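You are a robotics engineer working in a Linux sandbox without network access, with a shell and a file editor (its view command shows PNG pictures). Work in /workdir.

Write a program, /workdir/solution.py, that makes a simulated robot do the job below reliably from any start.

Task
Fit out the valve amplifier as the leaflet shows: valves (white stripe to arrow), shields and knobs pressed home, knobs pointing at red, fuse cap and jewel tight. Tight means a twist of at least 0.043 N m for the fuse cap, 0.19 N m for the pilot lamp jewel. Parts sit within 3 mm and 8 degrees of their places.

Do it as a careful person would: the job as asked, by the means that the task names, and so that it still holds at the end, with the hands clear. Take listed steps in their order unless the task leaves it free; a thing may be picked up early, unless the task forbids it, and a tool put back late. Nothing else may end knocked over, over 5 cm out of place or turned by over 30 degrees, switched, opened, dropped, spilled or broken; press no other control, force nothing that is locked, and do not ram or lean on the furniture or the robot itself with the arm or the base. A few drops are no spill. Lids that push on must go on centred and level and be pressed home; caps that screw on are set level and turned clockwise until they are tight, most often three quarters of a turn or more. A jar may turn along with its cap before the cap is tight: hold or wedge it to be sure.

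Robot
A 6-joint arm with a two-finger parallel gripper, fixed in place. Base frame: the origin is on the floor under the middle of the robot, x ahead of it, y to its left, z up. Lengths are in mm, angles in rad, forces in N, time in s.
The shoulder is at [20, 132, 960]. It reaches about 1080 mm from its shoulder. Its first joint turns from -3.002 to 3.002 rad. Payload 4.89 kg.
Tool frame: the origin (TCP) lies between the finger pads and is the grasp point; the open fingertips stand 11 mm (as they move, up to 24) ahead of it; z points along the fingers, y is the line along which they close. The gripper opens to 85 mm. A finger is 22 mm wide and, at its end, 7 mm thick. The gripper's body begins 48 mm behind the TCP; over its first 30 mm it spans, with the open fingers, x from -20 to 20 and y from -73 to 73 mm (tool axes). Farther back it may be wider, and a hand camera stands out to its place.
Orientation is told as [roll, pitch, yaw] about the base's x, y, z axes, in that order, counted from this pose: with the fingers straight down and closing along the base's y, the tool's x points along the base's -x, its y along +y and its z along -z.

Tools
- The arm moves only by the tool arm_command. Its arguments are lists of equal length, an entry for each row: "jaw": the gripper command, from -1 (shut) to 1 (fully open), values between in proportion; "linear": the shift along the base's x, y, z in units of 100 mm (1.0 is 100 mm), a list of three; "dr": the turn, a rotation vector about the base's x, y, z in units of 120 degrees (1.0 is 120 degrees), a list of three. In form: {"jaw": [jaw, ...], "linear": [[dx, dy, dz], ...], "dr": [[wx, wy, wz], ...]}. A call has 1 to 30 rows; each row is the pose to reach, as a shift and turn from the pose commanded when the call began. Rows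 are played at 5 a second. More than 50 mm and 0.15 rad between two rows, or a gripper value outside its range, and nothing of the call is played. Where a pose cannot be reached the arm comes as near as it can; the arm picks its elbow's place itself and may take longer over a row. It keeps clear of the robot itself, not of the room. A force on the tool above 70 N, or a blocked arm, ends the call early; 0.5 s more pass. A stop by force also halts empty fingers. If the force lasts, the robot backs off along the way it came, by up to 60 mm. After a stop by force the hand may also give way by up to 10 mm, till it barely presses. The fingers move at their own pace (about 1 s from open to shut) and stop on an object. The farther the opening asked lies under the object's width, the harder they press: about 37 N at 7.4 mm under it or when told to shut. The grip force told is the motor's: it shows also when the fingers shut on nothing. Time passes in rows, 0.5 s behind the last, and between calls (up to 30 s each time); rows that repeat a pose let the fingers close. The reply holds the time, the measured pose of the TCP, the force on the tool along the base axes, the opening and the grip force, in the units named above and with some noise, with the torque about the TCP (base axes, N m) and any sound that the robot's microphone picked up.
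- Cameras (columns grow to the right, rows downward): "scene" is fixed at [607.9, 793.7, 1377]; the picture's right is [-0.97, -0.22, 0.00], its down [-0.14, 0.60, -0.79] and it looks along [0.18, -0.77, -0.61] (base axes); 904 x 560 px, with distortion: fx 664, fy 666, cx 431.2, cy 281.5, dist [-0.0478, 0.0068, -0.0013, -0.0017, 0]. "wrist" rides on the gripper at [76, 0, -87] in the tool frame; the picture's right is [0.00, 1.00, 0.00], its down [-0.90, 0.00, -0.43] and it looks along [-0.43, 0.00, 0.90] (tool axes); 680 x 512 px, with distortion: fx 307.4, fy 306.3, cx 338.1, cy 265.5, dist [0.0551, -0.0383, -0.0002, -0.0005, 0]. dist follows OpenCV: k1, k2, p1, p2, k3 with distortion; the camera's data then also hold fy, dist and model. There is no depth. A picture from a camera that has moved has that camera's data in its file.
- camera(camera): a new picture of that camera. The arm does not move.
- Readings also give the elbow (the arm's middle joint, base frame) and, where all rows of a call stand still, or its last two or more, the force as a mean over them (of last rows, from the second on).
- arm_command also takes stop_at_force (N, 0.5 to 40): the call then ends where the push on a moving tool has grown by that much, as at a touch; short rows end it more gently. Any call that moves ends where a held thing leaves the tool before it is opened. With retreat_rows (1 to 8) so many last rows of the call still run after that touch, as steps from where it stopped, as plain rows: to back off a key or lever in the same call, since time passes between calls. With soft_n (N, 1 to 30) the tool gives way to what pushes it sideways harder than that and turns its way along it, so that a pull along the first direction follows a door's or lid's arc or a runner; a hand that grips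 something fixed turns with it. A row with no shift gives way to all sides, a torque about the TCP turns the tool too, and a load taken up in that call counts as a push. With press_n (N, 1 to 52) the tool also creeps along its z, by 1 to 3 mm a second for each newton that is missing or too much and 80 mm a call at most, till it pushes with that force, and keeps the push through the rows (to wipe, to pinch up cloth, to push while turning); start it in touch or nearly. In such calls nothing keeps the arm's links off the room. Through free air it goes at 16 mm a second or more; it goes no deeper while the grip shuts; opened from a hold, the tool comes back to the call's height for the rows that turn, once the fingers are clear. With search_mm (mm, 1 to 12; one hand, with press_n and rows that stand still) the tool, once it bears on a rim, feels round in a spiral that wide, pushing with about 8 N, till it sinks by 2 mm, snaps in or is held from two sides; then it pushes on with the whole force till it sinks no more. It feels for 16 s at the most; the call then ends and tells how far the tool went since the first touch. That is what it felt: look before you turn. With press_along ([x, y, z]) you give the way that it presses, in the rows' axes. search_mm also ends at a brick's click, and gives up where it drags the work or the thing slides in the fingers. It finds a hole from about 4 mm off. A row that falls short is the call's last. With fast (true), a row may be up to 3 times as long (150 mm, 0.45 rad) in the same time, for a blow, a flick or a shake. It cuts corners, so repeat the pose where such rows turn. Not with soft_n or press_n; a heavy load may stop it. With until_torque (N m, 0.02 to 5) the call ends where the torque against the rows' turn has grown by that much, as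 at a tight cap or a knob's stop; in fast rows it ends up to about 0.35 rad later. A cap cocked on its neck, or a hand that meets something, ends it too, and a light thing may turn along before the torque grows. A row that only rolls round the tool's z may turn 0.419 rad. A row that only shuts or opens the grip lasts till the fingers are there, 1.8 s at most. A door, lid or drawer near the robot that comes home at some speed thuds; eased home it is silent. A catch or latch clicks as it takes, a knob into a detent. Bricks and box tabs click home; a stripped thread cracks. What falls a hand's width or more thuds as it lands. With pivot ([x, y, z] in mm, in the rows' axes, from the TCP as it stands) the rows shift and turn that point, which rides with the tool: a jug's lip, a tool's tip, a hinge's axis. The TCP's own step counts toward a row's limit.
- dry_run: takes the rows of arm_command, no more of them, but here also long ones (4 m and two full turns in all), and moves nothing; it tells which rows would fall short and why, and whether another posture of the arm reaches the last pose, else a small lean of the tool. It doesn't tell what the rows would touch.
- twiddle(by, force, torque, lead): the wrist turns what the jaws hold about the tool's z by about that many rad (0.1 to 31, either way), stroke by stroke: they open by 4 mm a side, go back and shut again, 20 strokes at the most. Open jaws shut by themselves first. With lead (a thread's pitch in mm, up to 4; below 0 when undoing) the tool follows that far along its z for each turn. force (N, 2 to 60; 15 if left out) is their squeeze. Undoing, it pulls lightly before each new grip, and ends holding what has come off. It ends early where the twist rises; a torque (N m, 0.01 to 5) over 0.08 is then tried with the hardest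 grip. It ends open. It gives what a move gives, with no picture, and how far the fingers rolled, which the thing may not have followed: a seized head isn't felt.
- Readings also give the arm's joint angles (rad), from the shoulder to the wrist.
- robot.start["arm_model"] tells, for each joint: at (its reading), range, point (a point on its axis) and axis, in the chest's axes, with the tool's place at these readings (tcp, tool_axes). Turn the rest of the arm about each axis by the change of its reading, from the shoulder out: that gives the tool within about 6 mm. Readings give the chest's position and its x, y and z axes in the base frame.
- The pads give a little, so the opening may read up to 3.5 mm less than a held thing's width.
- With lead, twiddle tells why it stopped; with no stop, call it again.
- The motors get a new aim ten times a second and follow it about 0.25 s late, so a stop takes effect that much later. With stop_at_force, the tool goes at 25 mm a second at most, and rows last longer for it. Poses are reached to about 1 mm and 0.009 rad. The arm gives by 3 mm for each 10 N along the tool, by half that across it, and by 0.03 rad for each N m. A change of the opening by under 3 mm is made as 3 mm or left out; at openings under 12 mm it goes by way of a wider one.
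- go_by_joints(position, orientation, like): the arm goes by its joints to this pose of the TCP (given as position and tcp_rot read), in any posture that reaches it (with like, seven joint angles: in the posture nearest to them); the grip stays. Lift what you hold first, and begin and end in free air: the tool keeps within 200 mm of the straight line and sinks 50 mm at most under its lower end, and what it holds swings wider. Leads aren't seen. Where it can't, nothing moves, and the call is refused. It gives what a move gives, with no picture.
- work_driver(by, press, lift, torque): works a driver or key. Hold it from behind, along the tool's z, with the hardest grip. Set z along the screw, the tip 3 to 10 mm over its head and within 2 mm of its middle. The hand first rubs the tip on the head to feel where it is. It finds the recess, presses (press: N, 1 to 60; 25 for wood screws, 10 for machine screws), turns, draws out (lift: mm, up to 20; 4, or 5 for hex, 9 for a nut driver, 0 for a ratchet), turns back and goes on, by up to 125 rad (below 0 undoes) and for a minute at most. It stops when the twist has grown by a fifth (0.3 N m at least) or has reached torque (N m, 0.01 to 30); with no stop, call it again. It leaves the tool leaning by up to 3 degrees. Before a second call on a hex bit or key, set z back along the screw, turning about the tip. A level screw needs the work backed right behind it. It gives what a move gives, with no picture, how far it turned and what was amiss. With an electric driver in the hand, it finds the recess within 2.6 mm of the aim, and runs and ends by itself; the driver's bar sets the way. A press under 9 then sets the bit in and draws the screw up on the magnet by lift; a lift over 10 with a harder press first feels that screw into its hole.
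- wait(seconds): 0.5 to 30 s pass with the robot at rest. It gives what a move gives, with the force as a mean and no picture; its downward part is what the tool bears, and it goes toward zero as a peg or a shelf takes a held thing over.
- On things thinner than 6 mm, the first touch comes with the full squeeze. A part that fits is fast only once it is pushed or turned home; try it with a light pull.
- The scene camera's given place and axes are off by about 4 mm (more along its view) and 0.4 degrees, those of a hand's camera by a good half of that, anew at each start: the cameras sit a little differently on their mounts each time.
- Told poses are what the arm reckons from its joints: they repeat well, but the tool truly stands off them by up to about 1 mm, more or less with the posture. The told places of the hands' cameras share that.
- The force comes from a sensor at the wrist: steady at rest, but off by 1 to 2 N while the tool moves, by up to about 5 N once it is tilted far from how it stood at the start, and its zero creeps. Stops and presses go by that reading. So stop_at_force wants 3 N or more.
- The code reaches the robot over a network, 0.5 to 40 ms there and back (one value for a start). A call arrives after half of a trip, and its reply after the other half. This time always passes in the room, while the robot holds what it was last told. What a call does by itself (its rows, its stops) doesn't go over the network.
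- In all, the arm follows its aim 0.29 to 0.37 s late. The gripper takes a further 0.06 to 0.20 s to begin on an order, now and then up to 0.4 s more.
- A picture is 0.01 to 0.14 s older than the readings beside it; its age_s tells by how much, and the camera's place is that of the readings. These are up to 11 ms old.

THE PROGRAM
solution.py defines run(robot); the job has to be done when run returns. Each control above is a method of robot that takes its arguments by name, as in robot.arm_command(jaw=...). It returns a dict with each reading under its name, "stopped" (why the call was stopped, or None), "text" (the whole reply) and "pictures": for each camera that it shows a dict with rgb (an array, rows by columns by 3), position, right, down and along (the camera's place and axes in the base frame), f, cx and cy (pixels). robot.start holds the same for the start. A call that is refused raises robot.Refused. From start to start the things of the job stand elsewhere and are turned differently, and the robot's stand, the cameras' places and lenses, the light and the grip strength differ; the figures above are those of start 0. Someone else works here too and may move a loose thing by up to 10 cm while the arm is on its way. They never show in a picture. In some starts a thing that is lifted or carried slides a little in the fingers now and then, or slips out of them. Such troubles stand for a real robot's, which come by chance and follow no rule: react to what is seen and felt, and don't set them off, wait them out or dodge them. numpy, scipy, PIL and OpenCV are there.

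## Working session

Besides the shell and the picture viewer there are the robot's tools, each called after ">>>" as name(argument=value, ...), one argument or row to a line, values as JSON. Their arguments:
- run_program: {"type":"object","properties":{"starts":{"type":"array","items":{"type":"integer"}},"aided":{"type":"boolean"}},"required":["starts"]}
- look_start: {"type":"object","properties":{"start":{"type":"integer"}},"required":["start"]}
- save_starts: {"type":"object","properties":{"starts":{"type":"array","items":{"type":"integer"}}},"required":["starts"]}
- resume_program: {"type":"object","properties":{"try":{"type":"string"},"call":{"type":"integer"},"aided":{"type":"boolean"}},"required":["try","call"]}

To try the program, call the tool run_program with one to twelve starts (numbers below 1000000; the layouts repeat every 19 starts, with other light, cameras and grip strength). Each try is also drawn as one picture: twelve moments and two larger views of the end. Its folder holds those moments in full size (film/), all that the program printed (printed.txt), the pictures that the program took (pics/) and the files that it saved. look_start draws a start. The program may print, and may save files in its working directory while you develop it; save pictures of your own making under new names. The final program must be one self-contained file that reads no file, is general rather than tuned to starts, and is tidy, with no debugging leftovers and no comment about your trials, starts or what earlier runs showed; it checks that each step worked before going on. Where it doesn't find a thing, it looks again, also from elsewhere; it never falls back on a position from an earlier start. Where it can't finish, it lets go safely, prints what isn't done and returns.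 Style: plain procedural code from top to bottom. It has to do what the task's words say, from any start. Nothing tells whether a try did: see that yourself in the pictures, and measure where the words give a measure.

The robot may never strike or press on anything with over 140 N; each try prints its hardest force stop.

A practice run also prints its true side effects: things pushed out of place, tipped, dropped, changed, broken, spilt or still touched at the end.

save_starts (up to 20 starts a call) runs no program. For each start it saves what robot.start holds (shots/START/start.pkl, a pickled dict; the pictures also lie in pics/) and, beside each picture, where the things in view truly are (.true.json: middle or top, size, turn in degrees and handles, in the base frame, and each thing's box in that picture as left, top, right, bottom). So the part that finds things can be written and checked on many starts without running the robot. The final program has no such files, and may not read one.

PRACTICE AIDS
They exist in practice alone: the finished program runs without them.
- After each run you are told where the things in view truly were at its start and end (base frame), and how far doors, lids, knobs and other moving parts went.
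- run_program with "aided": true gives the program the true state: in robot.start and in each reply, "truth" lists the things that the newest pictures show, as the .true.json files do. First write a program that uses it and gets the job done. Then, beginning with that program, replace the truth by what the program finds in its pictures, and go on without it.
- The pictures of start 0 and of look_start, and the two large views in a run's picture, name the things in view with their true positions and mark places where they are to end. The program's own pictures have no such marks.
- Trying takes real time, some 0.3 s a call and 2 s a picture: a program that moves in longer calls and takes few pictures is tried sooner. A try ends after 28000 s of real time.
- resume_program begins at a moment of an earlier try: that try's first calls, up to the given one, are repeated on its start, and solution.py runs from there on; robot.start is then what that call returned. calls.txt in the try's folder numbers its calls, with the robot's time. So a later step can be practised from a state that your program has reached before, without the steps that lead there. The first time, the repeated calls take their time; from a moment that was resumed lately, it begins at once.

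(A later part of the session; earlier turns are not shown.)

```bash
cd /workdir && cat src/d_pictures.py src/e_looks.py
```

```text
# ---------------------------------------------------------------- pictures

def view_of(job, shot, camera):
    """A picture without its distortion, with the hand and the blank border marked as hidden."""
    lens = np.array([[shot["f"], 0, shot["cx"]], [0, shot.get("fy", shot["f"]), shot["cy"]], [0, 0, 1]])
    distortion = np.array(shot.get("dist", np.zeros(5)), float)
    rgb = np.ascontiguousarray(shot["rgb"], np.uint8)
    view = Record(rgb=cv2.undistort(rgb, lens, distortion).astype(np.float32), lens=lens, told=np.eye(4))
    view.told[:3] = np.transpose([shot["right"], shot["down"], shot["along"], shot["position"]])
    set_mount(view, job.mount if camera == "wrist" else np.zeros(6))
    hidden = np.uint8(cv2.undistort(np.full(rgb.shape[:2], 255, np.uint8), lens, distortion) < 250)
    if camera == "wrist":
        middles, halves, _ = hand_boxes(job.reply["opening"])
        for middle, half in zip(middles[:6], halves):
            for side in (1, -1):
                corners = (middle + half * lattice((-1, 1), (-1, 1), (-1, 1))) * (1, side, 1)
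                paint(hidden, pixels(view, placed(measured(job), corners)), 1)
    view.hidden = cv2.dilate(hidden, np.ones((5, 5), np.uint8)) > 0
    return view


def take_picture(job, camera="wrist"):
    return view_of(job, job.robot.camera(camera=camera)["pictures"][camera], camera)


def set_mount(view, mount):
    """Places the camera: mount is how far it sits from its told pose, in its own axes."""
    view.pose = view.told @ shift(*mount[:3]) @ turn(*mount[3:])
    view.matrix = view.lens @ inverse(view.pose)[:3]


def pixels(view, points):
    seen = points @ view.matrix[:, :3].T + view.matrix[:, 3]
    return seen[..., :2] / np.maximum(seen[..., 2:], 10)


def paint(image, corners, value):
    cv2.fillConvexPoly(image, cv2.convexHull(np.int32(np.clip(corners, -8000, 8000) * 16)), value, shift=4)


def sampled(view, image, points):
    """The image's values at a grid of points in the room, and whether each is in sight."""
    spots = np.float32(np.clip(pixels(view, points), -9, 9999))
    ahead = (points - view.pose[:3, 3]) @ view.pose[:3, 2] > 10
    in_sight = cv2.remap(np.uint8(~view.hidden), spots, None, cv2.INTER_NEAREST) > 0
    return cv2.remap(image, spots, None, cv2.INTER_LINEAR), in_sight & ahead


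def sheet(half_x, half_y, step):
    """A level grid of points round the origin, x along its rows."""
    xs, ys = np.meshgrid(np.arange(-half_x, half_x + step / 2, step), np.arange(-half_y, half_y + step / 2, step))
    return np.dstack([xs, ys, np.zeros_like(xs)])


# ---------------------------------------------------------------- finding the chassis

SOCKETS = [place[0] for kind, place in STEPS if kind in VALVES]
SHAFTS = [place[0] for kind, place in STEPS if kind == "knob"]
# Patches of the deck that are easy to match: middle and half size.
LANDMARKS = ([((x, 0, 4), (10.5, 10.5)) for x in SOCKETS] + [((x, -29, 0), (10, 10)) for x in SOCKETS]
             + [((x + side, -58, 0), (7, 16)) for x in SHAFTS for side in (-19, 19)])


def deck_shade(points):
    """How bright the deck is in red light at these points of the chassis frame."""
    x, y = points[..., 0], points[..., 1]
    shade = np.where((np.abs(x) < 180) & (np.abs(y) < 95), 0.6, 0.25)
    shade[(np.abs(x) < 176) & (np.abs(y + 63.5) < 27.5)] = 0.15
    shade[((np.abs(x - 115) < 43) | (np.abs(x + 20) < 34)) & (np.abs(y - 68) < 22)] = 0.15
    for socket in SOCKETS:
        spot = x - socket + 1j * y
        pin = 8.75 * np.exp(1j * (np.floor(np.angle(spot) * 4 / np.pi) + 0.5) * np.pi / 4)
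        shade[np.abs(spot) < 14.3] = 0.85
        shade[(np.abs(spot) < 4) | (np.abs(spot - pin) < 1.4) | (np.abs(spot + 4.3j) < 1.3)] = 0.15
        shade[(y > -33.4) & (y < -21.4 - 2 * np.abs(x - socket))] = 0.15
    for shaft in SHAFTS:
        spot = y + 60 + 1j * (x - shaft)
        tick = spot * np.exp(-1j * np.clip(np.round(np.angle(spot) * 6 / np.pi), -4, 4) * np.pi / 6)
        shade[(np.abs(tick.real - 18.75) < 2.25) & (np.abs(tick.imag) < 0.6)] = 0.85
    return np.float32(shade)


def spot_chassis(view):
    """The pose on the mat at which the chassis best matches a picture, or None."""
    step = 5.0
    grid = sheet(700, 1000, step) + (600, 0, DECK)
    red, in_sight = sampled(view, cv2.GaussianBlur(view.rgb[..., 0], (0, 0), 1), grid)
    mat = sampled(view, likeness(tints(view), MAT), grid)[0] * in_sight
    bare, bench, best = np.argwhere(cv2.blur(mat, (5, 5)) > 0.8), np.zeros(mat.shape, np.uint8), (0.2, None)
    if not len(bare):
        return None
    paint(bench, bare[:, ::-1], 1)
    for yaw in np.radians(np.arange(0, 360, 3)):
        local = placed(turn(0, 0, -yaw), sheet(210, 210, step))
        deck = (np.abs(local[..., :2]) < (180, 95)).all(-1)
        shade = cv2.GaussianBlur(deck_shade(local), (0, 0), 0.7)
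        pattern = deck * (shade - shade[deck].mean()) / shade[deck].std()
        alike, level, power, covered = (
            cv2.filter2D(np.float32(image), -1, np.float32(weights / deck.sum()))
            for image, weights in ((red, pattern), (red, deck), (red ** 2, deck), (bench * (in_sight - mat), deck)))
        _, score, _, (column, row) = cv2.minMaxLoc(alike / np.sqrt(np.abs(power - level ** 2) + 50) * covered ** 2)
        if score > best[0]:
            best = (score, shift(*grid[row, column]) @ turn(0, 0, yaw))
    return best[1]


def sight_landmarks(view, chassis, reach):
    """The landmarks found within reach mm of where they should be, each as its chassis point and its pixel."""
    found, step = [], 0.5
    for middle, (half_x, half_y) in LANDMARKS:
        patch, in_sight = sampled(view, view.rgb, placed(chassis, sheet(half_x + reach, half_y + reach, step) + middle))
        if in_sight.mean() < 0.5:
            continue
        blur = length(placed(chassis, middle) - view.pose[:3, 3]) / view.lens[0, 0] * 0.7
        fine = cv2.GaussianBlur(deck_shade(sheet(half_x, half_y, step / 3) + middle), (0, 0), 3 * blur / step)
        match = cv2.matchTemplate(patch[..., 0].copy(), fine[::3, ::3].copy(), cv2.TM_CCOEFF_NORMED)
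        _, score, _, peak = cv2.minMaxLoc(cv2.resize(match, None, fx=5, fy=5, interpolation=cv2.INTER_LANCZOS4))
        offset = (np.array(peak) - 2) / 5 * step - reach
        if score > (0.93 if middle[1] == -29 else 0.75) and np.abs(offset).max() < reach - step:
            found.append((middle, pixels(view, placed(chassis, np.r_[offset, 0] + middle))))
    return found


def locate_chassis(job, views, reaches, calibrate=False):
    """Refines the chassis pose, and if asked the wrist camera's mount, from the landmarks. Tells how many agree."""
    agreeing = 0
    for reach in reaches:
        sightings = [(view, sight_landmarks(view, job.chassis, reach)) for view in views]
        sightings = [(view, *map(np.array, zip(*found))) for view, found in sightings if found]
        if not sightings:
            return 0
        leeway = np.r_[reach / 3, reach / 3, reach / 1000, np.repeat((2.5, 0.005), 3) * calibrate]

        def errors(guess):
            change = guess * leeway
            chassis = job.chassis @ shift(*change[:2], 0) @ turn(0, 0, change[2])
            for view in views:
                set_mount(view, job.mount + change[3:])
            misses = [pixels(view, placed(chassis, points)) - spots for view, points, spots in sightings]
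            return np.r_[np.vstack(misses).ravel(), guess]

        best = least_squares(errors, np.zeros(9), loss="soft_l1" if reach > 6 else "cauchy").x
        agreeing = int((length(errors(best)[:-9].reshape(-1, 2)) < 2.5).sum())
        change = best * leeway
        job.chassis, job.mount = job.chassis @ shift(*change[:2], 0) @ turn(0, 0, change[2]), job.mount + change[3:]
    return agreeing


# ---------------------------------------------------------------- what the things look like

# Ranges of log brightness, redness and yellowness, each counted from that of the bench's green mat.
MATERIALS = {
    "mat": ((-0.7, 0.35), (-0.10, 0.07), (-0.06, 0.08)),
    "black": ((-3.0, -0.25), (0.10, 0.42), (-0.22, 0.11)),
    "sooty": ((-3.0, -0.8), (-0.02, 0.32), (-0.22, 0.02)),
    "charcoal": ((-3.0, 0.0), (0.15, 0.38), (-0.22, -0.04)),
    "hollow": ((-3.0, -0.5), (-0.15, 0.25), (-0.15, 0.08)),
    "steel": ((-1.2, 0.9), (0.13, 0.33), (-0.25, 0.02)),
    "metal": ((0.1, 1.2), (0.17, 0.35), (-0.22, -0.04)),
    "paint": ((-0.6, 0.8), (0.13, 0.25), (-0.21, -0.12)),
    "cream": ((-0.15, 1.1), (0.21, 0.33), (-0.08, 0.10)),
    "red": ((-1.4, 0.2), (0.66, 2.50), (-0.20, 0.18)),
    "brown": ((-1.0, -0.05), (0.45, 0.68), (-0.03, 0.35)),
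    "wood": ((-0.2, 0.8), (0.36, 0.50), (0.05, 0.20)),
    "shaded wood": ((-1.1, -0.1), (0.33, 0.62), (0.05, 0.38)),
    "mirror": ((-3.0, 3.0), (-3.0, 3.0), (-3.0, 3.0)),
}
MATERIAL_NUMBER = {name: number for number, name in enumerate(MATERIALS)}
MATERIAL_RANGES = np.float32(list(MATERIALS.values()))
MAT, MIRROR = MATERIAL_NUMBER["mat"], MATERIAL_NUMBER["mirror"]


def turned(*outline):
    return np.vstack([ring(radius, height, 20) for height, radius in outline])


def valve_pieces(material, top, radius):
    return [(material, turned((0, 15.75), (18, 15.75))), ("steel", turned((-10, 8.5), (0, 9))),
            ("steel", turned((26, 10.5))), ("steel", turned((19, 7.5), (top - 14, 7.5))),
            ("steel", turned((top - 14, radius - 0.5), (top - 7.5, radius - 1), (top - 2.5, radius - 5), (top, 2)))]


# Each thing as convex pieces: material and corners. The first piece is the one that is searched for.
PIECES = {
    "preamp valve": valve_pieces("red", 54.5, 14),
    "power valve": valve_pieces("black", 72.5, 14.75),
    "rectifier valve": valve_pieces("brown", 88, 13.5),
    "shield": [("metal", turned((62, 19.3), (66, 17.8))), ("hollow", turned((66.1, 8.7))), ("mirror", turned((0, 20), (60, 20)))],
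    "fuse": [("metal", turned((0, 3.15), (32, 3.15)))],
    "jewel": [("red", turned((9.5, 8.7), (12.5, 7.9), (15.3, 5.4), (17, 1))), ("mirror", turned((0, 10), (9.5, 10)))],
    "fuse cap": [("charcoal", turned((16, 9.3))), ("sooty", turned((0, 9.5), (15, 9.5)))],
    "knob": [("cream", turned((0, 11.2), (3, 11.2))), ("cream", turned((3, 7.5), (16, 7))),
             ("cream", np.vstack([lattice((-4.2, 4.2), (-12, 7), (3, 15.5)), lattice((-0.6, 0.6), 17, (3, 15.5))])),
             ("steel", lattice((-0.7, 0.7), (1, 16), 16))],
    "valve block": [("wood", lattice((-150, 150), (-26, 26), 0)), ("shaded wood", lattice((-150, 150), (-26, 26), (-20, 0)))]
                   + [("shaded wood", turned((0.5, 11)) + (x, 0, 0)) for x in BLOCK_HOLES],
    "fuse block": [("wood", lattice((-22, 22), (-18, 18), 0)), ("shaded wood", lattice((-22, 22), (-18, 18), (-16, 0)))],
    "chassis": [("steel", lattice((-180, 180), (-95, 95), (-55, 0))), ("paint", lattice((-180, 180), (-95, 95), 0)),
                ("charcoal", lattice((-176, 176), (-91, -36), 0)),
                ("charcoal", np.vstack([lattice((72, 158), (57, 79), (0, 67)), lattice((82, 148), (44, 92), (8, 57))])),
                ("charcoal", np.vstack([lattice((-54, 14), (57, 79), (0, 53)), lattice((-45, 5), (44, 92), (7, 45))])),
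                ("metal", turned((0, 16), (51, 16)) + (-110, 68, 0))]
               + [("mirror", turned((0, 19), (8, 19)) + (x, 0, 0)) for x in SOCKETS]
               + [("mirror", turned((0, 11), (13, 6)) + (x, -60, 0)) for x in SHAFTS + [65]],
}
# The rectifier's glass bulge shows only from straight above.
BULGE = ("steel", turned((50, 19.3)))
# The parts that look different when they lie, and the tilt at which each part lies.
LYING_PIECES = {
    "shield": [("steel", turned((0, 20), (60, 20), (66, 17.8))), ("hollow", turned((66.1, 17.8)))],
    "fuse": [("steel", turned((0, 3.15), (32, 3.15)))],
    "jewel": [("red", turned((9.5, 8.7), (12.5, 7.9), (15.3, 5.4), (17, 1))), ("steel", turned((0, 10), (9.5, 10))),
              ("red", turned((-0.1, 6)))],
    "fuse cap": [("black", turned((0, 9.5), (16, 9.5)))],
}
LYING_TILT = {"preamp valve": 1.62, "power valve": 1.59, "rectifier valve": 1.5, "shield": 1.57, "fuse": 1.57,
              "jewel": 2.16, "fuse cap": 1.57, "knob": 1.92}


def pieces_of(kind, pose):
    return PIECES[kind] if stands(pose) else LYING_PIECES.get(kind, PIECES[kind])


def corners_of(kind):
    return np.vstack([corners for _, corners in PIECES[kind]])


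def middle_of(part):
    return placed(part.pose, corners_of(part.kind).mean(0))


def in_painting_order(view, kind, pose):
    """The thing's pieces as material and pixels, those that lie behind first."""
    eye = placed(inverse(pose), view.pose[:3, 3])
    bulges = kind == "rectifier valve" and length(eye[:2]) < 0.2 * eye[2]
    pieces = sorted(pieces_of(kind, pose) + [BULGE] * int(bulges), key=lambda piece: -abs(eye[2] - piece[1][:, 2].mean()))
    return [(material, pixels(view, placed(pose, corners))) for material, corners in pieces]


def tints(view):
    """Each pixel's brightness, redness and yellowness, counted from the mat's."""
    if not hasattr(view, "tints"):
        red, green, blue = np.moveaxis(np.log(cv2.GaussianBlur(view.rgb, (0, 0), 0.8) + 10), -1, 0)
        view.tints = np.dstack([green, red - green, green - blue])
        mat = (red - green < -0.14) & (green - blue > 0.03) & ~view.hidden
        view.tints -= np.median(view.tints[mat], axis=0) if mat.sum() > 2000 else np.float32((4.65, -0.24, 0.18))
    return view.tints


def likeness(tint, material):
    """From 0 to 1, how well the tints suit the material, given by its number, or one for each pixel."""
    ranges = MATERIAL_RANGES[material]
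    excess = (tint - np.clip(tint, ranges[..., 0], ranges[..., 1])) / np.float32((0.2, 0.05, 0.04))
    return np.exp(-0.5 * np.einsum("...i,...i", excess, excess))


def known_things(job, but=None):
    """Kind and pose of everything that has been found."""
    return ([("chassis", job.chassis)] + [(thing.kind, thing.pose) for thing in job.blocks + job.loose if thing is not but]
            + [(kind, job.chassis @ shift(*place)) for kind, place in job.fitted])


def backdrop(view, things, point=None):
    """The material expected at each pixel, and where known things hide what is at the point."""
    eye = view.pose[:3, 3]
    expected, hidden = np.zeros(view.hidden.shape, np.uint8), np.uint8(view.hidden)
    for kind, pose in sorted(things, key=lambda thing: (thing[0] in KINDS, -length(thing[1][:3, 3] - eye))):
        for material, corners in in_painting_order(view, kind, pose):
            paint(expected, corners, MATERIAL_NUMBER[material])
        if point is not None:
            local_eye, local_point = placed(inverse(pose), [eye, point])
            for _, corners in PIECES[kind]:
                nearest = np.clip(local_point, corners.min(0), corners.max(0))
                if (local_eye - nearest) @ (local_point - nearest) < 0:
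                    paint(hidden, pixels(view, placed(pose, corners)), 1)
    return expected, hidden > 0


# ---------------------------------------------------------------- matching a thing to pictures

def cut_outs(views, things, kind, pose, margin):
    """From each view, the patch round a thing, with how much better than the backdrop each of its materials suits."""
    corners = placed(pose, corners_of(kind))
    middle, patches = corners.mean(0), []
    materials = sorted({piece[0] for piece in PIECES[kind] + LYING_PIECES.get(kind, [])} - {"mirror"})
    for view in views:
        spots = pixels(view, corners)
        border = margin * view.lens[0, 0] / max((middle - view.pose[:3, 3]) @ view.pose[:3, 2], 10) + 4
        left, top = np.int32(np.clip(spots.min(0) - border, 0, view.hidden.shape[::-1]))
        right, bottom = np.int32(np.clip(spots.max(0) + border, 0, view.hidden.shape[::-1]))
        if min(right - left, bottom - top) < 1.5 * border:
            continue
        window = np.s_[top:bottom, left:right]
        expected, hidden = (image[window] for image in backdrop(view, things, middle))
        if hasattr(view, "change"):
            shown, behind = ~hidden, 1 - view.change[window]
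        else:
            shown = ~hidden & (expected != MIRROR) & ((expected == MAT) | (kind in KINDS))
            behind = likeness(tints(view)[window], expected)
        suits = np.array([behind] + [likeness(tints(view)[window], MATERIAL_NUMBER[name]) for name in materials])
        gains = np.array([cv2.GaussianBlur((np.maximum(suit, 0.35) - behind) * shown, (0, 0), 0.8) for suit in suits])
        patches.append(Record(view=view, corner=(left, top), shown=shown, expected=expected, suits=suits, gains=gains,
                              materials=["mirror"] + materials))
    return patches


def drawn(patch, kind, pose):
    """The thing in the patch: 0 beside it, else 1 plus the place of the material in the patch's list."""
    image = np.zeros(patch.shown.shape, np.uint8)
    for material, corners in in_painting_order(patch.view, kind, pose):
        paint(image, corners - patch.corner, 1 + patch.materials.index(material))
    return image


def evidence(patches, kind, pose):
    """How many more pixels are accounted for with the thing at this pose than without it."""
    total = 0.0
    for patch in patches:
        image = drawn(patch, kind, pose)
        total += sum(patch.gains[k][image == k + 1].sum() for k in range(1, len(patch.gains)))
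    return total


def agreement(patches, kind, pose):
    """From 0 to 1 each, how well the pictures show the thing's main colour, its body, and the backdrop all round it."""
    sums = np.zeros((3, 2))
    for patch in patches:
        image = drawn(patch, kind, pose)
        near, far = (cv2.dilate(image, np.ones((size, size), np.uint8)) > 0 for size in (5, 11))
        rim = patch.suits[0][far & ~near & patch.shown]
        sums[2] += rim.sum(), rim.size
        for k, material in list(enumerate(patch.materials))[1:]:
            area = (image == k + 1) & patch.shown
            telling = 1 - likeness(MATERIAL_RANGES[MATERIAL_NUMBER[material]].mean(-1), patch.expected[area])
            sums[1] += patch.gains[k][area] @ telling, telling.sum()
            if material == pieces_of(kind, pose)[0][0]:
                sums[0] += patch.suits[k][area].sum(), area.sum()
    return np.maximum(sums[:, 0], 0) / (sums[:, 1] + 25)


def best_pose(score, start, steps, finest):
    """Climbs to the nudge of the start pose that scores best; steps are the first strides along the six ways."""
    strides = [stride for stride in np.diag(np.array(steps, float)) if stride.any()]
    nudge, best, scale = np.zeros(6), score(start), 1.0
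    for _ in range(80):
        before = best
        for stride in strides:
            for sense in (scale, -scale):
                trial = score(nudged(start, nudge + sense * stride))
                if trial > best:
                    nudge, best = nudge + sense * stride, trial
                    break
        scale /= 1 if best > before else 2
        if scale < finest:
            break
    return nudged(start, nudge)


def floor_under(job, points):
    """The height of what a thing would rest on at these points."""
    floor = np.full(points.shape[:-1], BENCH)
    for kind, pose in known_things(job)[:1 + len(job.blocks)]:
        inside = (np.abs(placed(inverse(pose), points)) < PIECES[kind][0][1].max(0))[..., :2].all(-1)
        floor = np.where(inside, pose[2, 3], floor)
    return floor


def resting(kind, pose, floor):
    """The pose let down till the thing rests on the floor, or in the hole of a block if it stands upright there."""
    corners = np.vstack([corners_of(kind)] + [ring(4, -PINS, 12)] * (kind in VALVES))
    in_hole = stands(pose) and BENCH < floor < DECK
    sunk = in_hole * (PINS if kind in VALVES else 12 if kind == "fuse" else 0)
    return raised(pose, floor - sunk - (corners @ pose[2, :3]).min() - pose[2, 3])


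def leans(kind, pose):
    return kind not in SMALL and not stands(pose) and abs(tilt_of(pose) - LYING_TILT[kind]) > 1e-3


def match(patches, kind, pose, floor, stride=3.0, finest=0.1):
    """The resting pose near the given one that suits the patches best."""
    spin = {"knob": 0.2, "fuse block": 0.1, "valve block": 0.03}.get(kind, 0) if stands(pose) else 0.12
    tip, middle = 0.12 * leans(kind, pose), shift(*corners_of(kind).mean(0))

    def settled(centred):
        return resting(kind, centred @ inverse(middle), floor)

    return settled(best_pose(lambda trial: evidence(patches, kind, settled(trial)), pose @ middle,
                             (stride, stride, 0, tip, tip, spin), finest))


def stances(kind, fallen):
    """The ways in which a thing of this kind may rest: lists of turns that differ only in heading."""
    headings = [turn(0, 0, yaw) for yaw in np.radians(np.arange(0, 360, 20))]
    ways = [headings[:9], headings[9:]] if kind == "knob" else [headings[:1] if kind in KINDS else headings[:9]]
    tilts = [LYING_TILT[kind]] + [1.0, 0.55] * (kind not in SMALL) + [3.1] * (kind == "knob") if fallen else []
    return ways + [[way @ turn(0, tilt, 0) @ turn(0, 0, side) for way in headings]
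                   for tilt in tilts for side in (0, np.pi)[:len(ways)]]
```

```bash
cd /workdir && cat src/f_finding.py src/g_looking.py src/t_chassis.py src/u_run.py
```

```text
# ---------------------------------------------------------------- finding the loose things

CELL = 2.5
BENCH_SHEET = sheet(350, 540, CELL) - (90, 0, 0)


def bench_frame(job):
    """On the bench under the middle of the chassis, with x across the chassis and away from the robot."""
    across = job.chassis[:3, 1] * np.sign(job.chassis[:3, 1] @ outward(job.chassis[:3, 3]))
    return shift(*job.chassis[:2, 3], BENCH) @ turn(0, 0, heading(across))


def seen_as(views, marks, points):
    """Whether each point falls on marked pixels in any of the views that look down on it steeply."""
    return np.any([np.logical_and(*sampled(view, np.uint8(mark), points)) & (unit(view.pose[:3, 3] - points)[..., 2] > 0.72)
                   for view, mark in zip(views, marks)], axis=0)


def find_wall(job, views):
    """Notes the wall, which runs along the mat's right-hand end."""
    grid = placed(job.bench, sheet(450, 1000, 5))
    bare = np.any([np.logical_and(*sampled(view, np.uint8(likeness(tints(view), MAT) > 0.7), grid)) for view in views], axis=0)
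    patches, _ = ndimage.label(ndimage.binary_opening(bare, iterations=2))
    mat = grid[(patches > 0) & (np.bincount(patches.ravel())[patches] > 600)]
    corners = cv2.boxPoints(cv2.minAreaRect(np.float32(mat[:, :2])))
    ends = corners[np.argsort(corners @ job.bench[:2, 1])[:2]]
    along = (ends[1] - ends[0]) * np.sign((ends[1] - ends[0]) @ job.bench[:2, 0])
    job.wall = shift(*ends.mean(0), BENCH) @ turn(0, 0, heading(along)) @ shift(0, -12, 0)


def map_mat(job, views):
    """Notes how far the mat reaches, be it bare or under the things on it."""
    grid = placed(job.bench, BENCH_SHEET)
    bare = ndimage.binary_opening(seen_as(views, [likeness(tints(view), MAT) > 0.7 for view in views], grid), iterations=2)
    near = ndimage.distance_transform_edt(~bare & (floor_under(job, grid) == BENCH), CELL) < 40
    job.mat |= (ndimage.distance_transform_edt(near, CELL) > 42) & (placed(inverse(job.wall), grid)[..., 1] > 70)


def map_clutter(job, views):
    """Notes points on whatever else stands on the mat or behind it. Once all the parts are found, that is scenery."""
    things, clouds = known_things(job), []
    plain = [(likeness(tints(view), MAT) > 0.2) | ndimage.binary_dilation(backdrop(view, things)[0] != MAT, iterations=9)
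             for view in views]
    behind_edge = np.cumsum(job.mat, axis=1)[::2, ::2] > 8
    for height, cells in ((8, 1), (40, 4), (75, 4)):
        grid = placed(raised(job.bench, height), BENCH_SHEET[::2, ::2])
        taken = behind_edge & seen_as(views, [~mark for mark in plain], grid) & ~seen_as(views, plain, grid)
        taken = ndimage.binary_opening(taken, np.ones((cells, cells)))
        clouds.append(grid[taken & ~ndimage.binary_erosion(taken, iterations=3)])
    job.clutter = np.vstack(clouds)
    if not job.scenery.any() and all_found(job):
        grid, odd = placed(raised(job.bench, 4), BENCH_SHEET), [ndimage.binary_dilation(~mark, iterations=4) for mark in plain]
        covered = seen_as(views, odd, grid) & ~seen_as(views, [~mark for mark in odd], grid)
        job.scenery = ndimage.binary_dilation(covered & ndimage.binary_erosion(job.mat, iterations=4), iterations=3)


def mat_margin(job, points):
    """How far inside the mat's edge the points lie."""
    cells = (placed(inverse(job.bench), points) - BENCH_SHEET[0, 0]) / CELL
    return ndimage.map_coordinates(ndimage.distance_transform_edt(job.mat, CELL), (cells[:, 1], cells[:, 0]), order=0)


def promising_spots(job, views, kind, stance):
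    """Where, off the deck, the first piece of a thing of this kind seems to be, were it resting that way."""
    things, (material, corners), grid = known_things(job), pieces_of(kind, stance)[0], placed(job.bench, BENCH_SHEET)
    floors = floor_under(job, grid)
    for floor in np.unique(floors):
        grid[floors == floor, 2] = placed(resting(kind, stance, floor), corners.mean(0))[2]
    votes, voters = np.zeros(floors.shape, np.float32), 0.3
    for view in views:
        unexplained = 1 - likeness(tints(view), backdrop(view, things)[0])
        gain, in_sight = sampled(view, likeness(tints(view), MATERIAL_NUMBER[material]) * unexplained, grid)
        votes, voters = votes + gain * in_sight, voters + in_sight
    size = min(np.ptp(corners[:, 1]), 40) / CELL
    votes = ndimage.gaussian_filter(votes / voters, size / 4) - 0.8 * ndimage.gaussian_filter(votes / voters, size)
    votes *= job.mat & (floors != DECK)
    peaks = (votes == ndimage.maximum_filter(votes, int(size) + 3)) & (votes > 0.04) & ~job.scenery
    return grid[peaks][np.argsort(-votes[peaks])[:7]]


def likely_things(job, views, kind):
    """Things of this kind that the views may show besides those that are known."""
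    things, found = known_things(job), []
    for ways in stances(kind, kind in job.upset):
        corners, spots = pieces_of(kind, ways[0])[0][1], list(promising_spots(job, views, kind, ways[0]))
        if kind in VALVES and stands(ways[0]):
            spots += block_holes(job)
        for spot in spots:
            floor = floor_under(job, spot)
            starts = [resting(kind, shift(*spot) @ way @ shift(*-corners.mean(0)), floor) for way in ways]
            patches = cut_outs(views, things, kind, starts[0], 150 if kind == "valve block" else 15 if stands(ways[0]) else 75)
            start = max(starts, key=lambda pose: evidence(patches, kind, pose))
            if kind == "valve block":
                start = max((start @ shift(x, 0, 0) for x in range(-140, 141, 20)), key=lambda pose: evidence(patches, kind, pose))
            patches = cut_outs(views, things, kind, start, 20)
            pose = match(patches, kind, start, floor, finest=0.1)
            colour, body, rim = agreement(patches, kind, pose)
            found.append(Record(kind=kind, pose=pose, floor=floor, views=views, evidence=evidence(patches, kind, pose),
                                trust=np.sqrt(colour * body) * rim * plausibility(job, kind, pose, floor)))
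    return [thing for thing in found if thing.trust > 0.25]


def plausibility(job, kind, pose, floor):
    """From 0 to 1, how likely a thing is to rest like this: on the mat, outside the others, leaning only on them."""
    middle = corners_of(kind).mean(0)
    core, shell = (placed(pose, middle + (corners_of(kind) - middle) * size) for size in (0.65, 1.4))
    if mat_margin(job, core).mean() < 4 or not stands(pose) and (core[:, 2] < floor_under(job, core)).any():
        return 0
    if 1e-4 < tilt_of(pose) < 0.25:
        return 0
    if leans(kind, pose):
        return 0.9 if (np.maximum(shell[:, 2], floor) < floor_under(job, shell)).any() and floor == BENCH else 0.45
    return 1 if floor == BENCH or stands(pose) and floor < DECK else 0.6


def best_stance(job, part):
    """Of the ways in which a part may rest where it is, the one that suits its views best."""
    middle = shift(0, 0, KINDS[part.kind].outline[-1][0] / 2)
    patches, spot = cut_outs(part.views, known_things(job, part), part.kind, part.pose, 30), (part.pose @ middle)[:3, 3]
    ends = [turn(0, 0, heading(part.pose[:, 2]) + half_turn) for half_turn in (0, np.pi)]
    poses = [match(patches, part.kind, shift(*spot) @ end @ ways[0] @ inverse(middle), part.floor)
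             for end in ends for ways in stances(part.kind, True)]
    return max(poses + [part.pose], key=lambda pose: evidence(patches, part.kind, pose) * plausibility(job, part.kind, pose, part.floor) ** 0.5)


def block_holes(job):
    return [placed(block.pose, (x, 0, 0)) for block in job.blocks if block.kind == "valve block" for x in BLOCK_HOLES]


def overlap(one, other):
    """Whether two things would stand in each other's room."""
    axes, radii = [], 0
    for thing in (one, other):
        corners = corners_of(thing.kind)
        axes.append(placed(thing.pose, lattice(0, 0, np.linspace(0, corners[:, 2].max(), 8)))[:, :2])
        radii += corners[:, 0].max()
    return length(axes[0][:, None] - axes[1]).min() < radii * (0.95 if one.kind == other.kind == "shield" else 0.7)


def missing(job, kind):
    """How many things of this kind have still to be found."""
    wanted = max(sum(step[0] == kind for step in STEPS), 1)
    return wanted - sum(known == kind for known, _ in known_things(job))


def all_found(job):
    return not any(missing(job, kind) for kind in PIECES)


def find_things(job, views):
    """Adds what the views show to the known things, the big ones first."""
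    for kinds in (("valve block",), ("fuse block",), ("shield",), VALVES, ("knob", "jewel", "fuse cap"), {"fuse"} & job.upset):
        found = [thing for kind in kinds if missing(job, kind) for thing in likely_things(job, views, kind)]
        rivals = []
        for thing in sorted(found, key=lambda thing: -thing.evidence * thing.trust ** 0.5):
            if not any(overlap(thing, other) for other in rivals + job.loose * (thing.kind in KINDS)):
                rivals.append(thing)
        for thing in sorted(rivals, key=lambda thing: -thing.trust):
            if missing(job, thing.kind):
                (job.loose if thing.kind in KINDS else job.blocks).append(thing)
    for block in job.blocks:
        if block.kind == "fuse block" and missing(job, "fuse"):
            job.loose.append(Record(kind="fuse", pose=resting("fuse", block.pose, block.pose[2, 3]), floor=block.pose[2, 3], views=views))


def note_change(old, new):
    """Notes at each pixel, from 0 to 1, how clearly the deck differs from an older view from the same place."""
    earlier = cv2.warpPerspective(old.rgb, new.deck @ inverse(old.deck), old.hidden.shape[::-1], borderMode=cv2.BORDER_REPLICATE)
    ratio = np.log((cv2.GaussianBlur(new.rgb, (0, 0), 1.2) + 10) / (cv2.GaussianBlur(earlier, (0, 0), 1.2) + 10))
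    change = np.clip(np.abs(ratio - np.median(ratio[~new.hidden], axis=0)).max(-1) * 5 - 0.8, 0, 1)
    new.change = ndimage.grey_closing(ndimage.grey_opening(change, 3), 5)


def fallen_on_deck(job, views, kind):
    """The part of this kind that has come to rest on the deck since it was seen clear, or None."""
    for old, new in zip(job.clear_deck, views):
        note_change(old, new)
    things, middle, found = known_things(job), shift(*corners_of(kind).mean(0)), []

    def settled(centred):
        pose = centred @ inverse(middle)
        return pose if kind == "fuse" and stands(pose) else max(pose, resting(kind, pose, DECK), key=lambda pose: pose[2, 3])

    for ways in stances(kind, True):
        for extra in (0, 20, 55):
            grid = placed(job.chassis, sheet(185, 100, CELL)) + UP * ((resting(kind, ways[0], 0) @ middle)[2, 3] + extra)
            values, in_sight = np.swapaxes([sampled(view, view.change, grid) for view in views], 0, 1)
            votes = ndimage.gaussian_filter(((values * in_sight).sum(0) / (in_sight.sum(0) + 1)) ** 2, KINDS[kind].width / 3 / CELL)
            spot = shift(*grid.reshape(-1, 3)[np.argmax(votes)])
            patches = cut_outs(views, things, kind, settled(spot), 20 if kind in SMALL else 55)

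            def score(centred):
                return evidence(patches, kind, settled(centred))

            tip = 0 if stands(ways[0]) else 0.15
            pose = settled(best_pose(score, max((spot @ way for way in ways), key=score), (5, 5, 5, tip, tip, 0.15), 0.1))
            area = sum(np.count_nonzero(drawn(patch, kind, pose) * patch.shown) for patch in patches)
            found.append(Record(kind=kind, pose=pose, floor=DECK, evidence=evidence(patches, kind, pose), area=area))
    found = [part for part in found if floor_under(job, (part.pose @ middle)[:3, 3]) == DECK and part.evidence > 0.35 * part.area + 20]
    return max(found, key=lambda part: part.evidence, default=None)


STRIPE_ANGLES = wrapped(np.radians(np.arange(0, 360, 2)))


def stripe_signs(views, things, pose):
    """For every second degree round a valve's base, how clearly the stripe shows there, and how well it is seen."""
    points = placed(pose @ turn(0, 0, -np.pi / 2), [ring(15.9, height, 180) for height in np.linspace(2, 16, 12)])
    normals = unit(points[0] - points[0].mean(0))
    signs, weights = np.zeros(180), np.zeros(180)
    for view in views:
        light, in_sight = sampled(view, np.log(view.rgb[..., 1:].mean(-1) + 10), points)
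        covered, _ = sampled(view, np.uint8(backdrop(view, things, placed(pose, (0, 0, 9)))[1]), points)
        ridge = np.minimum(light - np.roll(light, 6, 1), light - np.roll(light, -6, 1)).reshape(4, 3, 180).mean(1)
        sight = view.pose[:3, 3] - points[6]
        square_on = np.einsum("ij,ij->i", normals, unit(sight - np.outer(sight @ pose[:3, 2], pose[:3, 2])))
        size = np.einsum("ij,ij->i", normals, sight) / length(sight) ** 3 * view.lens[0, 0] ** 2
        weight = size * (square_on > 0.6) * (in_sight & (covered == 0)).all(0)
        signs, weights = signs + weight * (ridge.min(0) + ridge.mean(0)) / 2, weights + weight
    return signs / (weights + 0.1), weights


# ---------------------------------------------------------------- looking round

# Where the hand stops to look: x, y and z in the bench frame, its roll and its outward lean.
BENCH_STOPS = ((-260, 260, 260, 0, 0), (-340, 0, 200, 0, 0.3), (-260, -260, 260, 0, 0),
               (-90, -260, 260, 0, 0), (-90, 0, 260, 0, 0), (-90, 260, 260, 0, 0))
DECK_STOPS = ((-40, 60, 200, -2, 0), (-40, 40, 180, -1, 0), (-60, 0, 180, 0, 0), (-40, -40, 180, 1, 0), (-40, -60, 200, 2, 0))
WATCH_STOPS = ((10, 50, 235, -2, 0), (-15, 100, 245, 0, 0), (-15, -100, 245, 0, 0), (10, -50, 235, 2, 0))


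def look_from(job, stops, offset=(0, 0, 0)):
    views = []
    for *place, roll, lean in stops:
        tool = off_wall(job, job.bench @ shift(*np.add(place, offset)) @ turn(0, 0, roll) @ turn(0, -lean, 0) @ FINGERS_DOWN)
        out = outward(tool[:3, 3])
        travel(job, within_reach(shift(*out * min(850 - out @ (tool[:3, 3] - FIRST_JOINT), 0)) @ tool), 85)
        views.append(take_picture(job))
    return views


def watch_deck(job):
    """Views of the whole deck, always from the same places over it."""
    views = look_from(job, WATCH_STOPS, placed(inverse(job.bench), job.chassis[:3, 3]) * (1, 1, 0))
    for view in views:
        view.deck = view.matrix @ job.chassis[:, [0, 1, 3]]
    return views


def find_chassis(job):
    """Finds the chassis, first with the fixed camera, else from high over the bench. Gives the views from all stops."""
    for bearing in (None, 0, 0.6, -0.6):
        if bearing is not None:
            travel(job, turn(0, 0, bearing) @ shift(600, 0, 1100) @ FINGERS_DOWN, 85)
        for camera in ("scene",) if bearing is None else ("wrist", "scene"):
            pose = spot_chassis(take_picture(job, camera))
            if pose is not None:
                job.chassis = pose
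                job.bench, (job.mat, job.scenery) = bench_frame(job), np.zeros((2, *BENCH_SHEET.shape[:2]), bool)
                views = look_from(job, BENCH_STOPS)
                if locate_chassis(job, views, (28, 8)) >= 6:
                    find_wall(job, views)
                    views += look_from(job, DECK_STOPS)
                    return views if locate_chassis(job, views, (8, 3, 3), True) >= 12 else None
    return None


def survey(job):
    """Finds everything on the bench afresh, and again from elsewhere if some is missing. Tells whether the chassis is there."""
    for _ in range(2):
        views = None
        if job.bench is not None:
            job.surveys += 1
            views = look_from(job, BENCH_STOPS, (30 * np.cos(2.4 * job.surveys), 60 * np.sin(2.4 * job.surveys), 0))
            views += look_from(job, DECK_STOPS[1:4])
            if locate_chassis(job, views, (16, 3)) < 6:
                views = None
        views = views or find_chassis(job)
        if not views:
            return False
        job.blocks, job.loose, job.in_doubt = [], [], False
        views = views[:len(BENCH_STOPS)]
        map_mat(job, views)
        find_things(job, views)
        map_clutter(job, views)
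        if all_found(job):
            break
        job.upset |= {kind for kind in KINDS if missing(job, kind)}
    for part in job.loose:
        if part.kind in VALVES and stands(part.pose):
            part.pose = part.pose @ turn(0, 0, stripe_angle(job, part, part.pose, views, 180) or 0)
    return True


def look_at(job, point, bearing, offset):
    """A picture of a point from that far short of right above it, looking along the bearing as nearly as there is room."""
    points = obstacles(job)
    tools = [within_reach(off_wall(job, shift(*point) @ turn(0, 0, bearing + off) @ shift(CAMERA_OUT - offset, 0, height) @ FINGERS_DOWN))
             for height in (90, 110, 130, 155, 180) for off in (0, 0.25, -0.25)]
    travel(job, next((tool for tool in tools if pose_cost(points, tool, 75, 0) < 5 and clearance(points, tool, 75) > 15), tools[-1]), 75)
    return take_picture(job)


def sighted(job, part, views):
    """The part's pose as the views show it, or None if the last of them doesn't show the part where it was."""
    things = known_things(job, part)
    pose = match(cut_outs(views, things, part.kind, part.pose, 12), part.kind, part.pose, part.floor, 1.5, 0.08)
    _, body, rim = agreement(cut_outs(views[-1:], things, part.kind, pose, 12), part.kind, pose)
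    if body * rim < 0.2 or length(pose[:3, 3] - part.pose[:3, 3]) > (9 if stands(pose) else 18):
        job.in_doubt = True
        job.upset |= {part.kind} & set(KINDS) if hasattr(part, "handled") else set()
        return None
    return pose


def still_there(job, part):
    """Whether a new picture shows the part where it was. Of a fuse in its block, the block is the easier to see."""
    if part.kind == "fuse" and BENCH < part.floor < BLOCK_TOP:
        part = next(block for block in job.blocks if block.kind == "fuse block")
    return part.floor == DECK or sighted(job, part, [take_picture(job)]) is not None


def look_closely(job, part):
    """Refines a part's pose from right above it. Tells whether the part is still there."""
    middle = middle_of(part)
    part.views = part.views + [look_at(job, middle, heading(outward(middle)), 0)]
    if not stands(part.pose) or part.kind in job.upset & set(SMALL) and part.floor == BENCH:
        if part.kind not in VALVES:
            part.views[-1:-1] = [look_at(job, middle, heading(outward(middle)) + side, 80) for side in (1, -1)]
        part.pose = best_stance(job, part)
    pose = sighted(job, part, part.views)
    if pose is not None:
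        part.pose = pose
    return pose is not None


def stripe_angle(job, part, pose, views, within):
    """How far, within so many degrees, the stripe stands round from where the pose has it. None if it doesn't show."""
    signs, _ = stripe_signs(views, known_things(job, part), pose)
    signs[np.abs(STRIPE_ANGLES) > np.radians(within)] = 0
    if signs.max() < 0.2:
        return None
    peak = STRIPE_ANGLES[np.argmax(signs)]
    offsets = wrapped(STRIPE_ANGLES - peak)
    return peak + np.average(offsets, weights=np.maximum(signs - signs.max() / 3, 0) * (np.abs(offsets) < 0.25))


def find_stripe(job, part):
    """Looks at a standing valve from the sides where its stripe most likely is, till the stripe is seen face on."""
    views, untried = list(part.views), np.ones(len(STRIPE_ANGLES))
    for _ in range(9):
        signs, weights = stripe_signs(views, known_things(job, part), part.pose)
        unseen = ndimage.gaussian_filter1d(np.exp(-3 * weights), 12, mode="wrap")
        side = STRIPE_ANGLES[np.argmax(untried * (np.clip(signs, 0.12, 0.4) + 0.1 * unseen + signs / 100))]
        untried *= np.minimum(np.abs(wrapped(STRIPE_ANGLES - side)) / 0.7, 1)
        pose = part.pose @ turn(0, 0, side)
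        views.append(look_at(job, placed(pose, (0, 0, 30)), heading(pose[:, 1]), 106))
        seen = sighted(job, part, views[-1:])
        if seen is None:
            return False
        across = unit(np.cross(UP, (pose - views[-1].pose)[:3, 3]))
        angle = stripe_angle(job, part, shift(*across * (across @ (seen - pose)[:3, 3])) @ pose, views[-1:], 32)
        if angle is not None:
            part.pose = pose @ turn(0, 0, angle)
            return True
    return False


# ---------------------------------------------------------------- bringing the chassis within reach

def all_in_reach(chassis, most):
    """Whether, with the chassis at this pose, the hand can get at every place in its turn at no more than this cost."""
    for number, (kind, place) in enumerate(STEPS):
        points = obstacles(Record(chassis=chassis, blocks=[], loose=[], fitted=STEPS[:number], clutter=np.zeros((0, 3)), wall=NO_WALL))
        rounds = ([grasp_pose(kind, about, tilt) for about in GRASP_TURNS] for tilt in UPRIGHT_TILTS)
        if not any(arrival_costs(points, kind, chassis @ shift(*place), grasps[9::18] if kind == "knob" else grasps).min() < most
                   for grasps in rounds):
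            return False
    return True


def pull_needed(job):
    """How far the chassis has to come, transformers first, for the arm to reach all its places."""
    if job.chassis[:3, 1] @ outward(job.chassis[:3, 3]) > 0 or all_in_reach(job.chassis, 3.5):
        return 0
    return next((distance for distance in range(5, 140, 5) if all_in_reach(job.chassis @ shift(0, distance, 0), 2.5)), 140) + 2


def in_the_way(job, points, margin):
    """Which points lie within the margin of where the chassis, or a block that it shoves along, has yet to go."""
    lanes = [(-180, 180, 0, 95 + job.pull)]
    for block in job.blocks:
        x, y, _ = placed(inverse(job.chassis) @ block.pose, corners_of(block.kind)).T
        shove = max((front - y.min() for left, right, back, front in lanes
                     if x.max() > left - 10 and x.min() < right + 10 and y.max() > back), default=0)
        if shove > 0:
            lanes.append((x.min(), x.max(), y.mean(), y.max() + shove))
    x, y, _ = placed(inverse(job.chassis), points).T
    return np.any([(x > left - margin) & (x < right + margin) & (y > back) & (y < front + margin)
                   for left, right, back, front in lanes], axis=0)


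def must_go_first(job, part):
    """Whether the pull would run into a part on the mat, or leave no room to take it."""
    corners, after = placed(part.pose, corners_of(part.kind)), Record(**vars(job))
    after.chassis = job.chassis @ shift(0, job.pull + 8, 0)
    if part.floor != BENCH or not in_the_way(job, corners, 60).any():
        return False
    return in_the_way(job, corners, 15).any() or not plan_grasp(after, part, resting_places(job, part, not stands(part.pose)), False)


def pull_chassis(job):
    """Takes the chassis by its small transformer and slides it towards the robot."""
    tool = min((job.chassis @ shift(-10, 68, 29) @ turn(0, 0, yaw) @ FINGERS_DOWN for yaw in (0, np.pi)),
               key=lambda pose: abs(arm_posture(pose).roll))
    if travel(job, within_reach(raised(tool, 60)), 70) and move(job, tool, step=10, stop_at_force=8):
        set_fingers(job, 0)
        if abs(job.reply["opening"] - 48) < 6:
            move(job, shift(*job.chassis[:3, 1] * (job.pull + 9)) @ tool, step=3)
            move(job, shift(*difference(job.aim, measured(job))[:3]) @ job.aim, step=3)
            job.chassis = shift(*difference(tool, measured(job))[:2], 0) @ job.chassis
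        set_fingers(job, 70)
    move(job, within_reach(raised(job.aim, 60)), step=20)
    job.in_doubt = True


def bring_within_reach(job):
    """Draws the chassis nearer if the arm can't reach all its places, first clearing its way."""
    job.pull = pull_needed(job)
    job.clear_deck = job.pull and watch_deck(job)
    for _ in range(12):
        if not job.pull:
            break
        blocking = [part for part in job.loose if must_go_first(job, part)]
        tallest = max(blocking, key=lambda part: placed(part.pose, corners_of(part.kind))[:, 2].max(), default=None)
        if tallest is None:
            pull_chassis(job)
        elif look_closely(job, tallest):
            set_aside(job, tallest)
        if job.in_doubt:
            job.pull = pull_needed(job) if take_stock(job) else 0
    job.pull = 0


def push_chassis_back(job, home):
    """Slides the chassis back with both fingertips on its rear wall, if it stands far from where it was."""
    for _ in range(5):
        away = placed(inverse(job.chassis), home[:3, 3])
        if length(away) < 42 or away[1] > -20:
            break
        wall = job.chassis @ shift(-10, 95, -14) @ turn(0, 0, -np.pi / 2)
        before, touching, after = (wall @ shift(x - 14, 0, 0) @ turn(0, -0.35, 0) @ FINGERS_DOWN for x in (-10, 0, -away[1] - 5))
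        if travel(job, raised(before, 40), 85) and move(job, before, step=10, stop_at_force=8):
            move(job, after, step=1)
            job.chassis = job.chassis @ shift(0, difference(touching, measured(job))[:3] @ job.chassis[:3, 1], 0)
            move(job, shift(*job.chassis[:3, 1] * 30) @ job.aim, step=6)
    return length(job.chassis[:3, 3] - home[:3, 3]) < 50


# ---------------------------------------------------------------- the job

def run(robot):
    job = Record(robot=robot, reply=robot.start, width=85, held=None, heard="", tare=np.zeros(6), mount=np.zeros(6),
                 chassis=shift(2000, 0, DECK), bench=None, blocks=[], loose=[], fitted=[], clutter=np.zeros((0, 3)),
                 wall=NO_WALL, clear_deck=None, dropped=None, upset=set(VALVES), surveys=0, sweeps=0, misses=[], in_doubt=True, pull=0)
    job.aim = measured(job)
    try:
        if survey(job):
            home = job.chassis
            bring_within_reach(job)
            for kind, place in STEPS:
                if not carry_out(job, kind, place):
                    break
            if not push_chassis_back(job, home):
                print("Not done: the chassis isn't back in its place.")
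            travel(job, within_reach(job.bench @ shift(-260, 0, 260) @ FINGERS_DOWN), 85)
        else:
            print("The chassis can't be found.")
    except robot.Refused as refusal:
        print("The robot refused a move:", refusal)
        if job.held:
            put_down(job, [])
    for number, (kind, _) in enumerate(STEPS, 1):
        if number > len(job.fitted):
            print(f"Not done: part {number} of {len(STEPS)}, a {kind}.")
```

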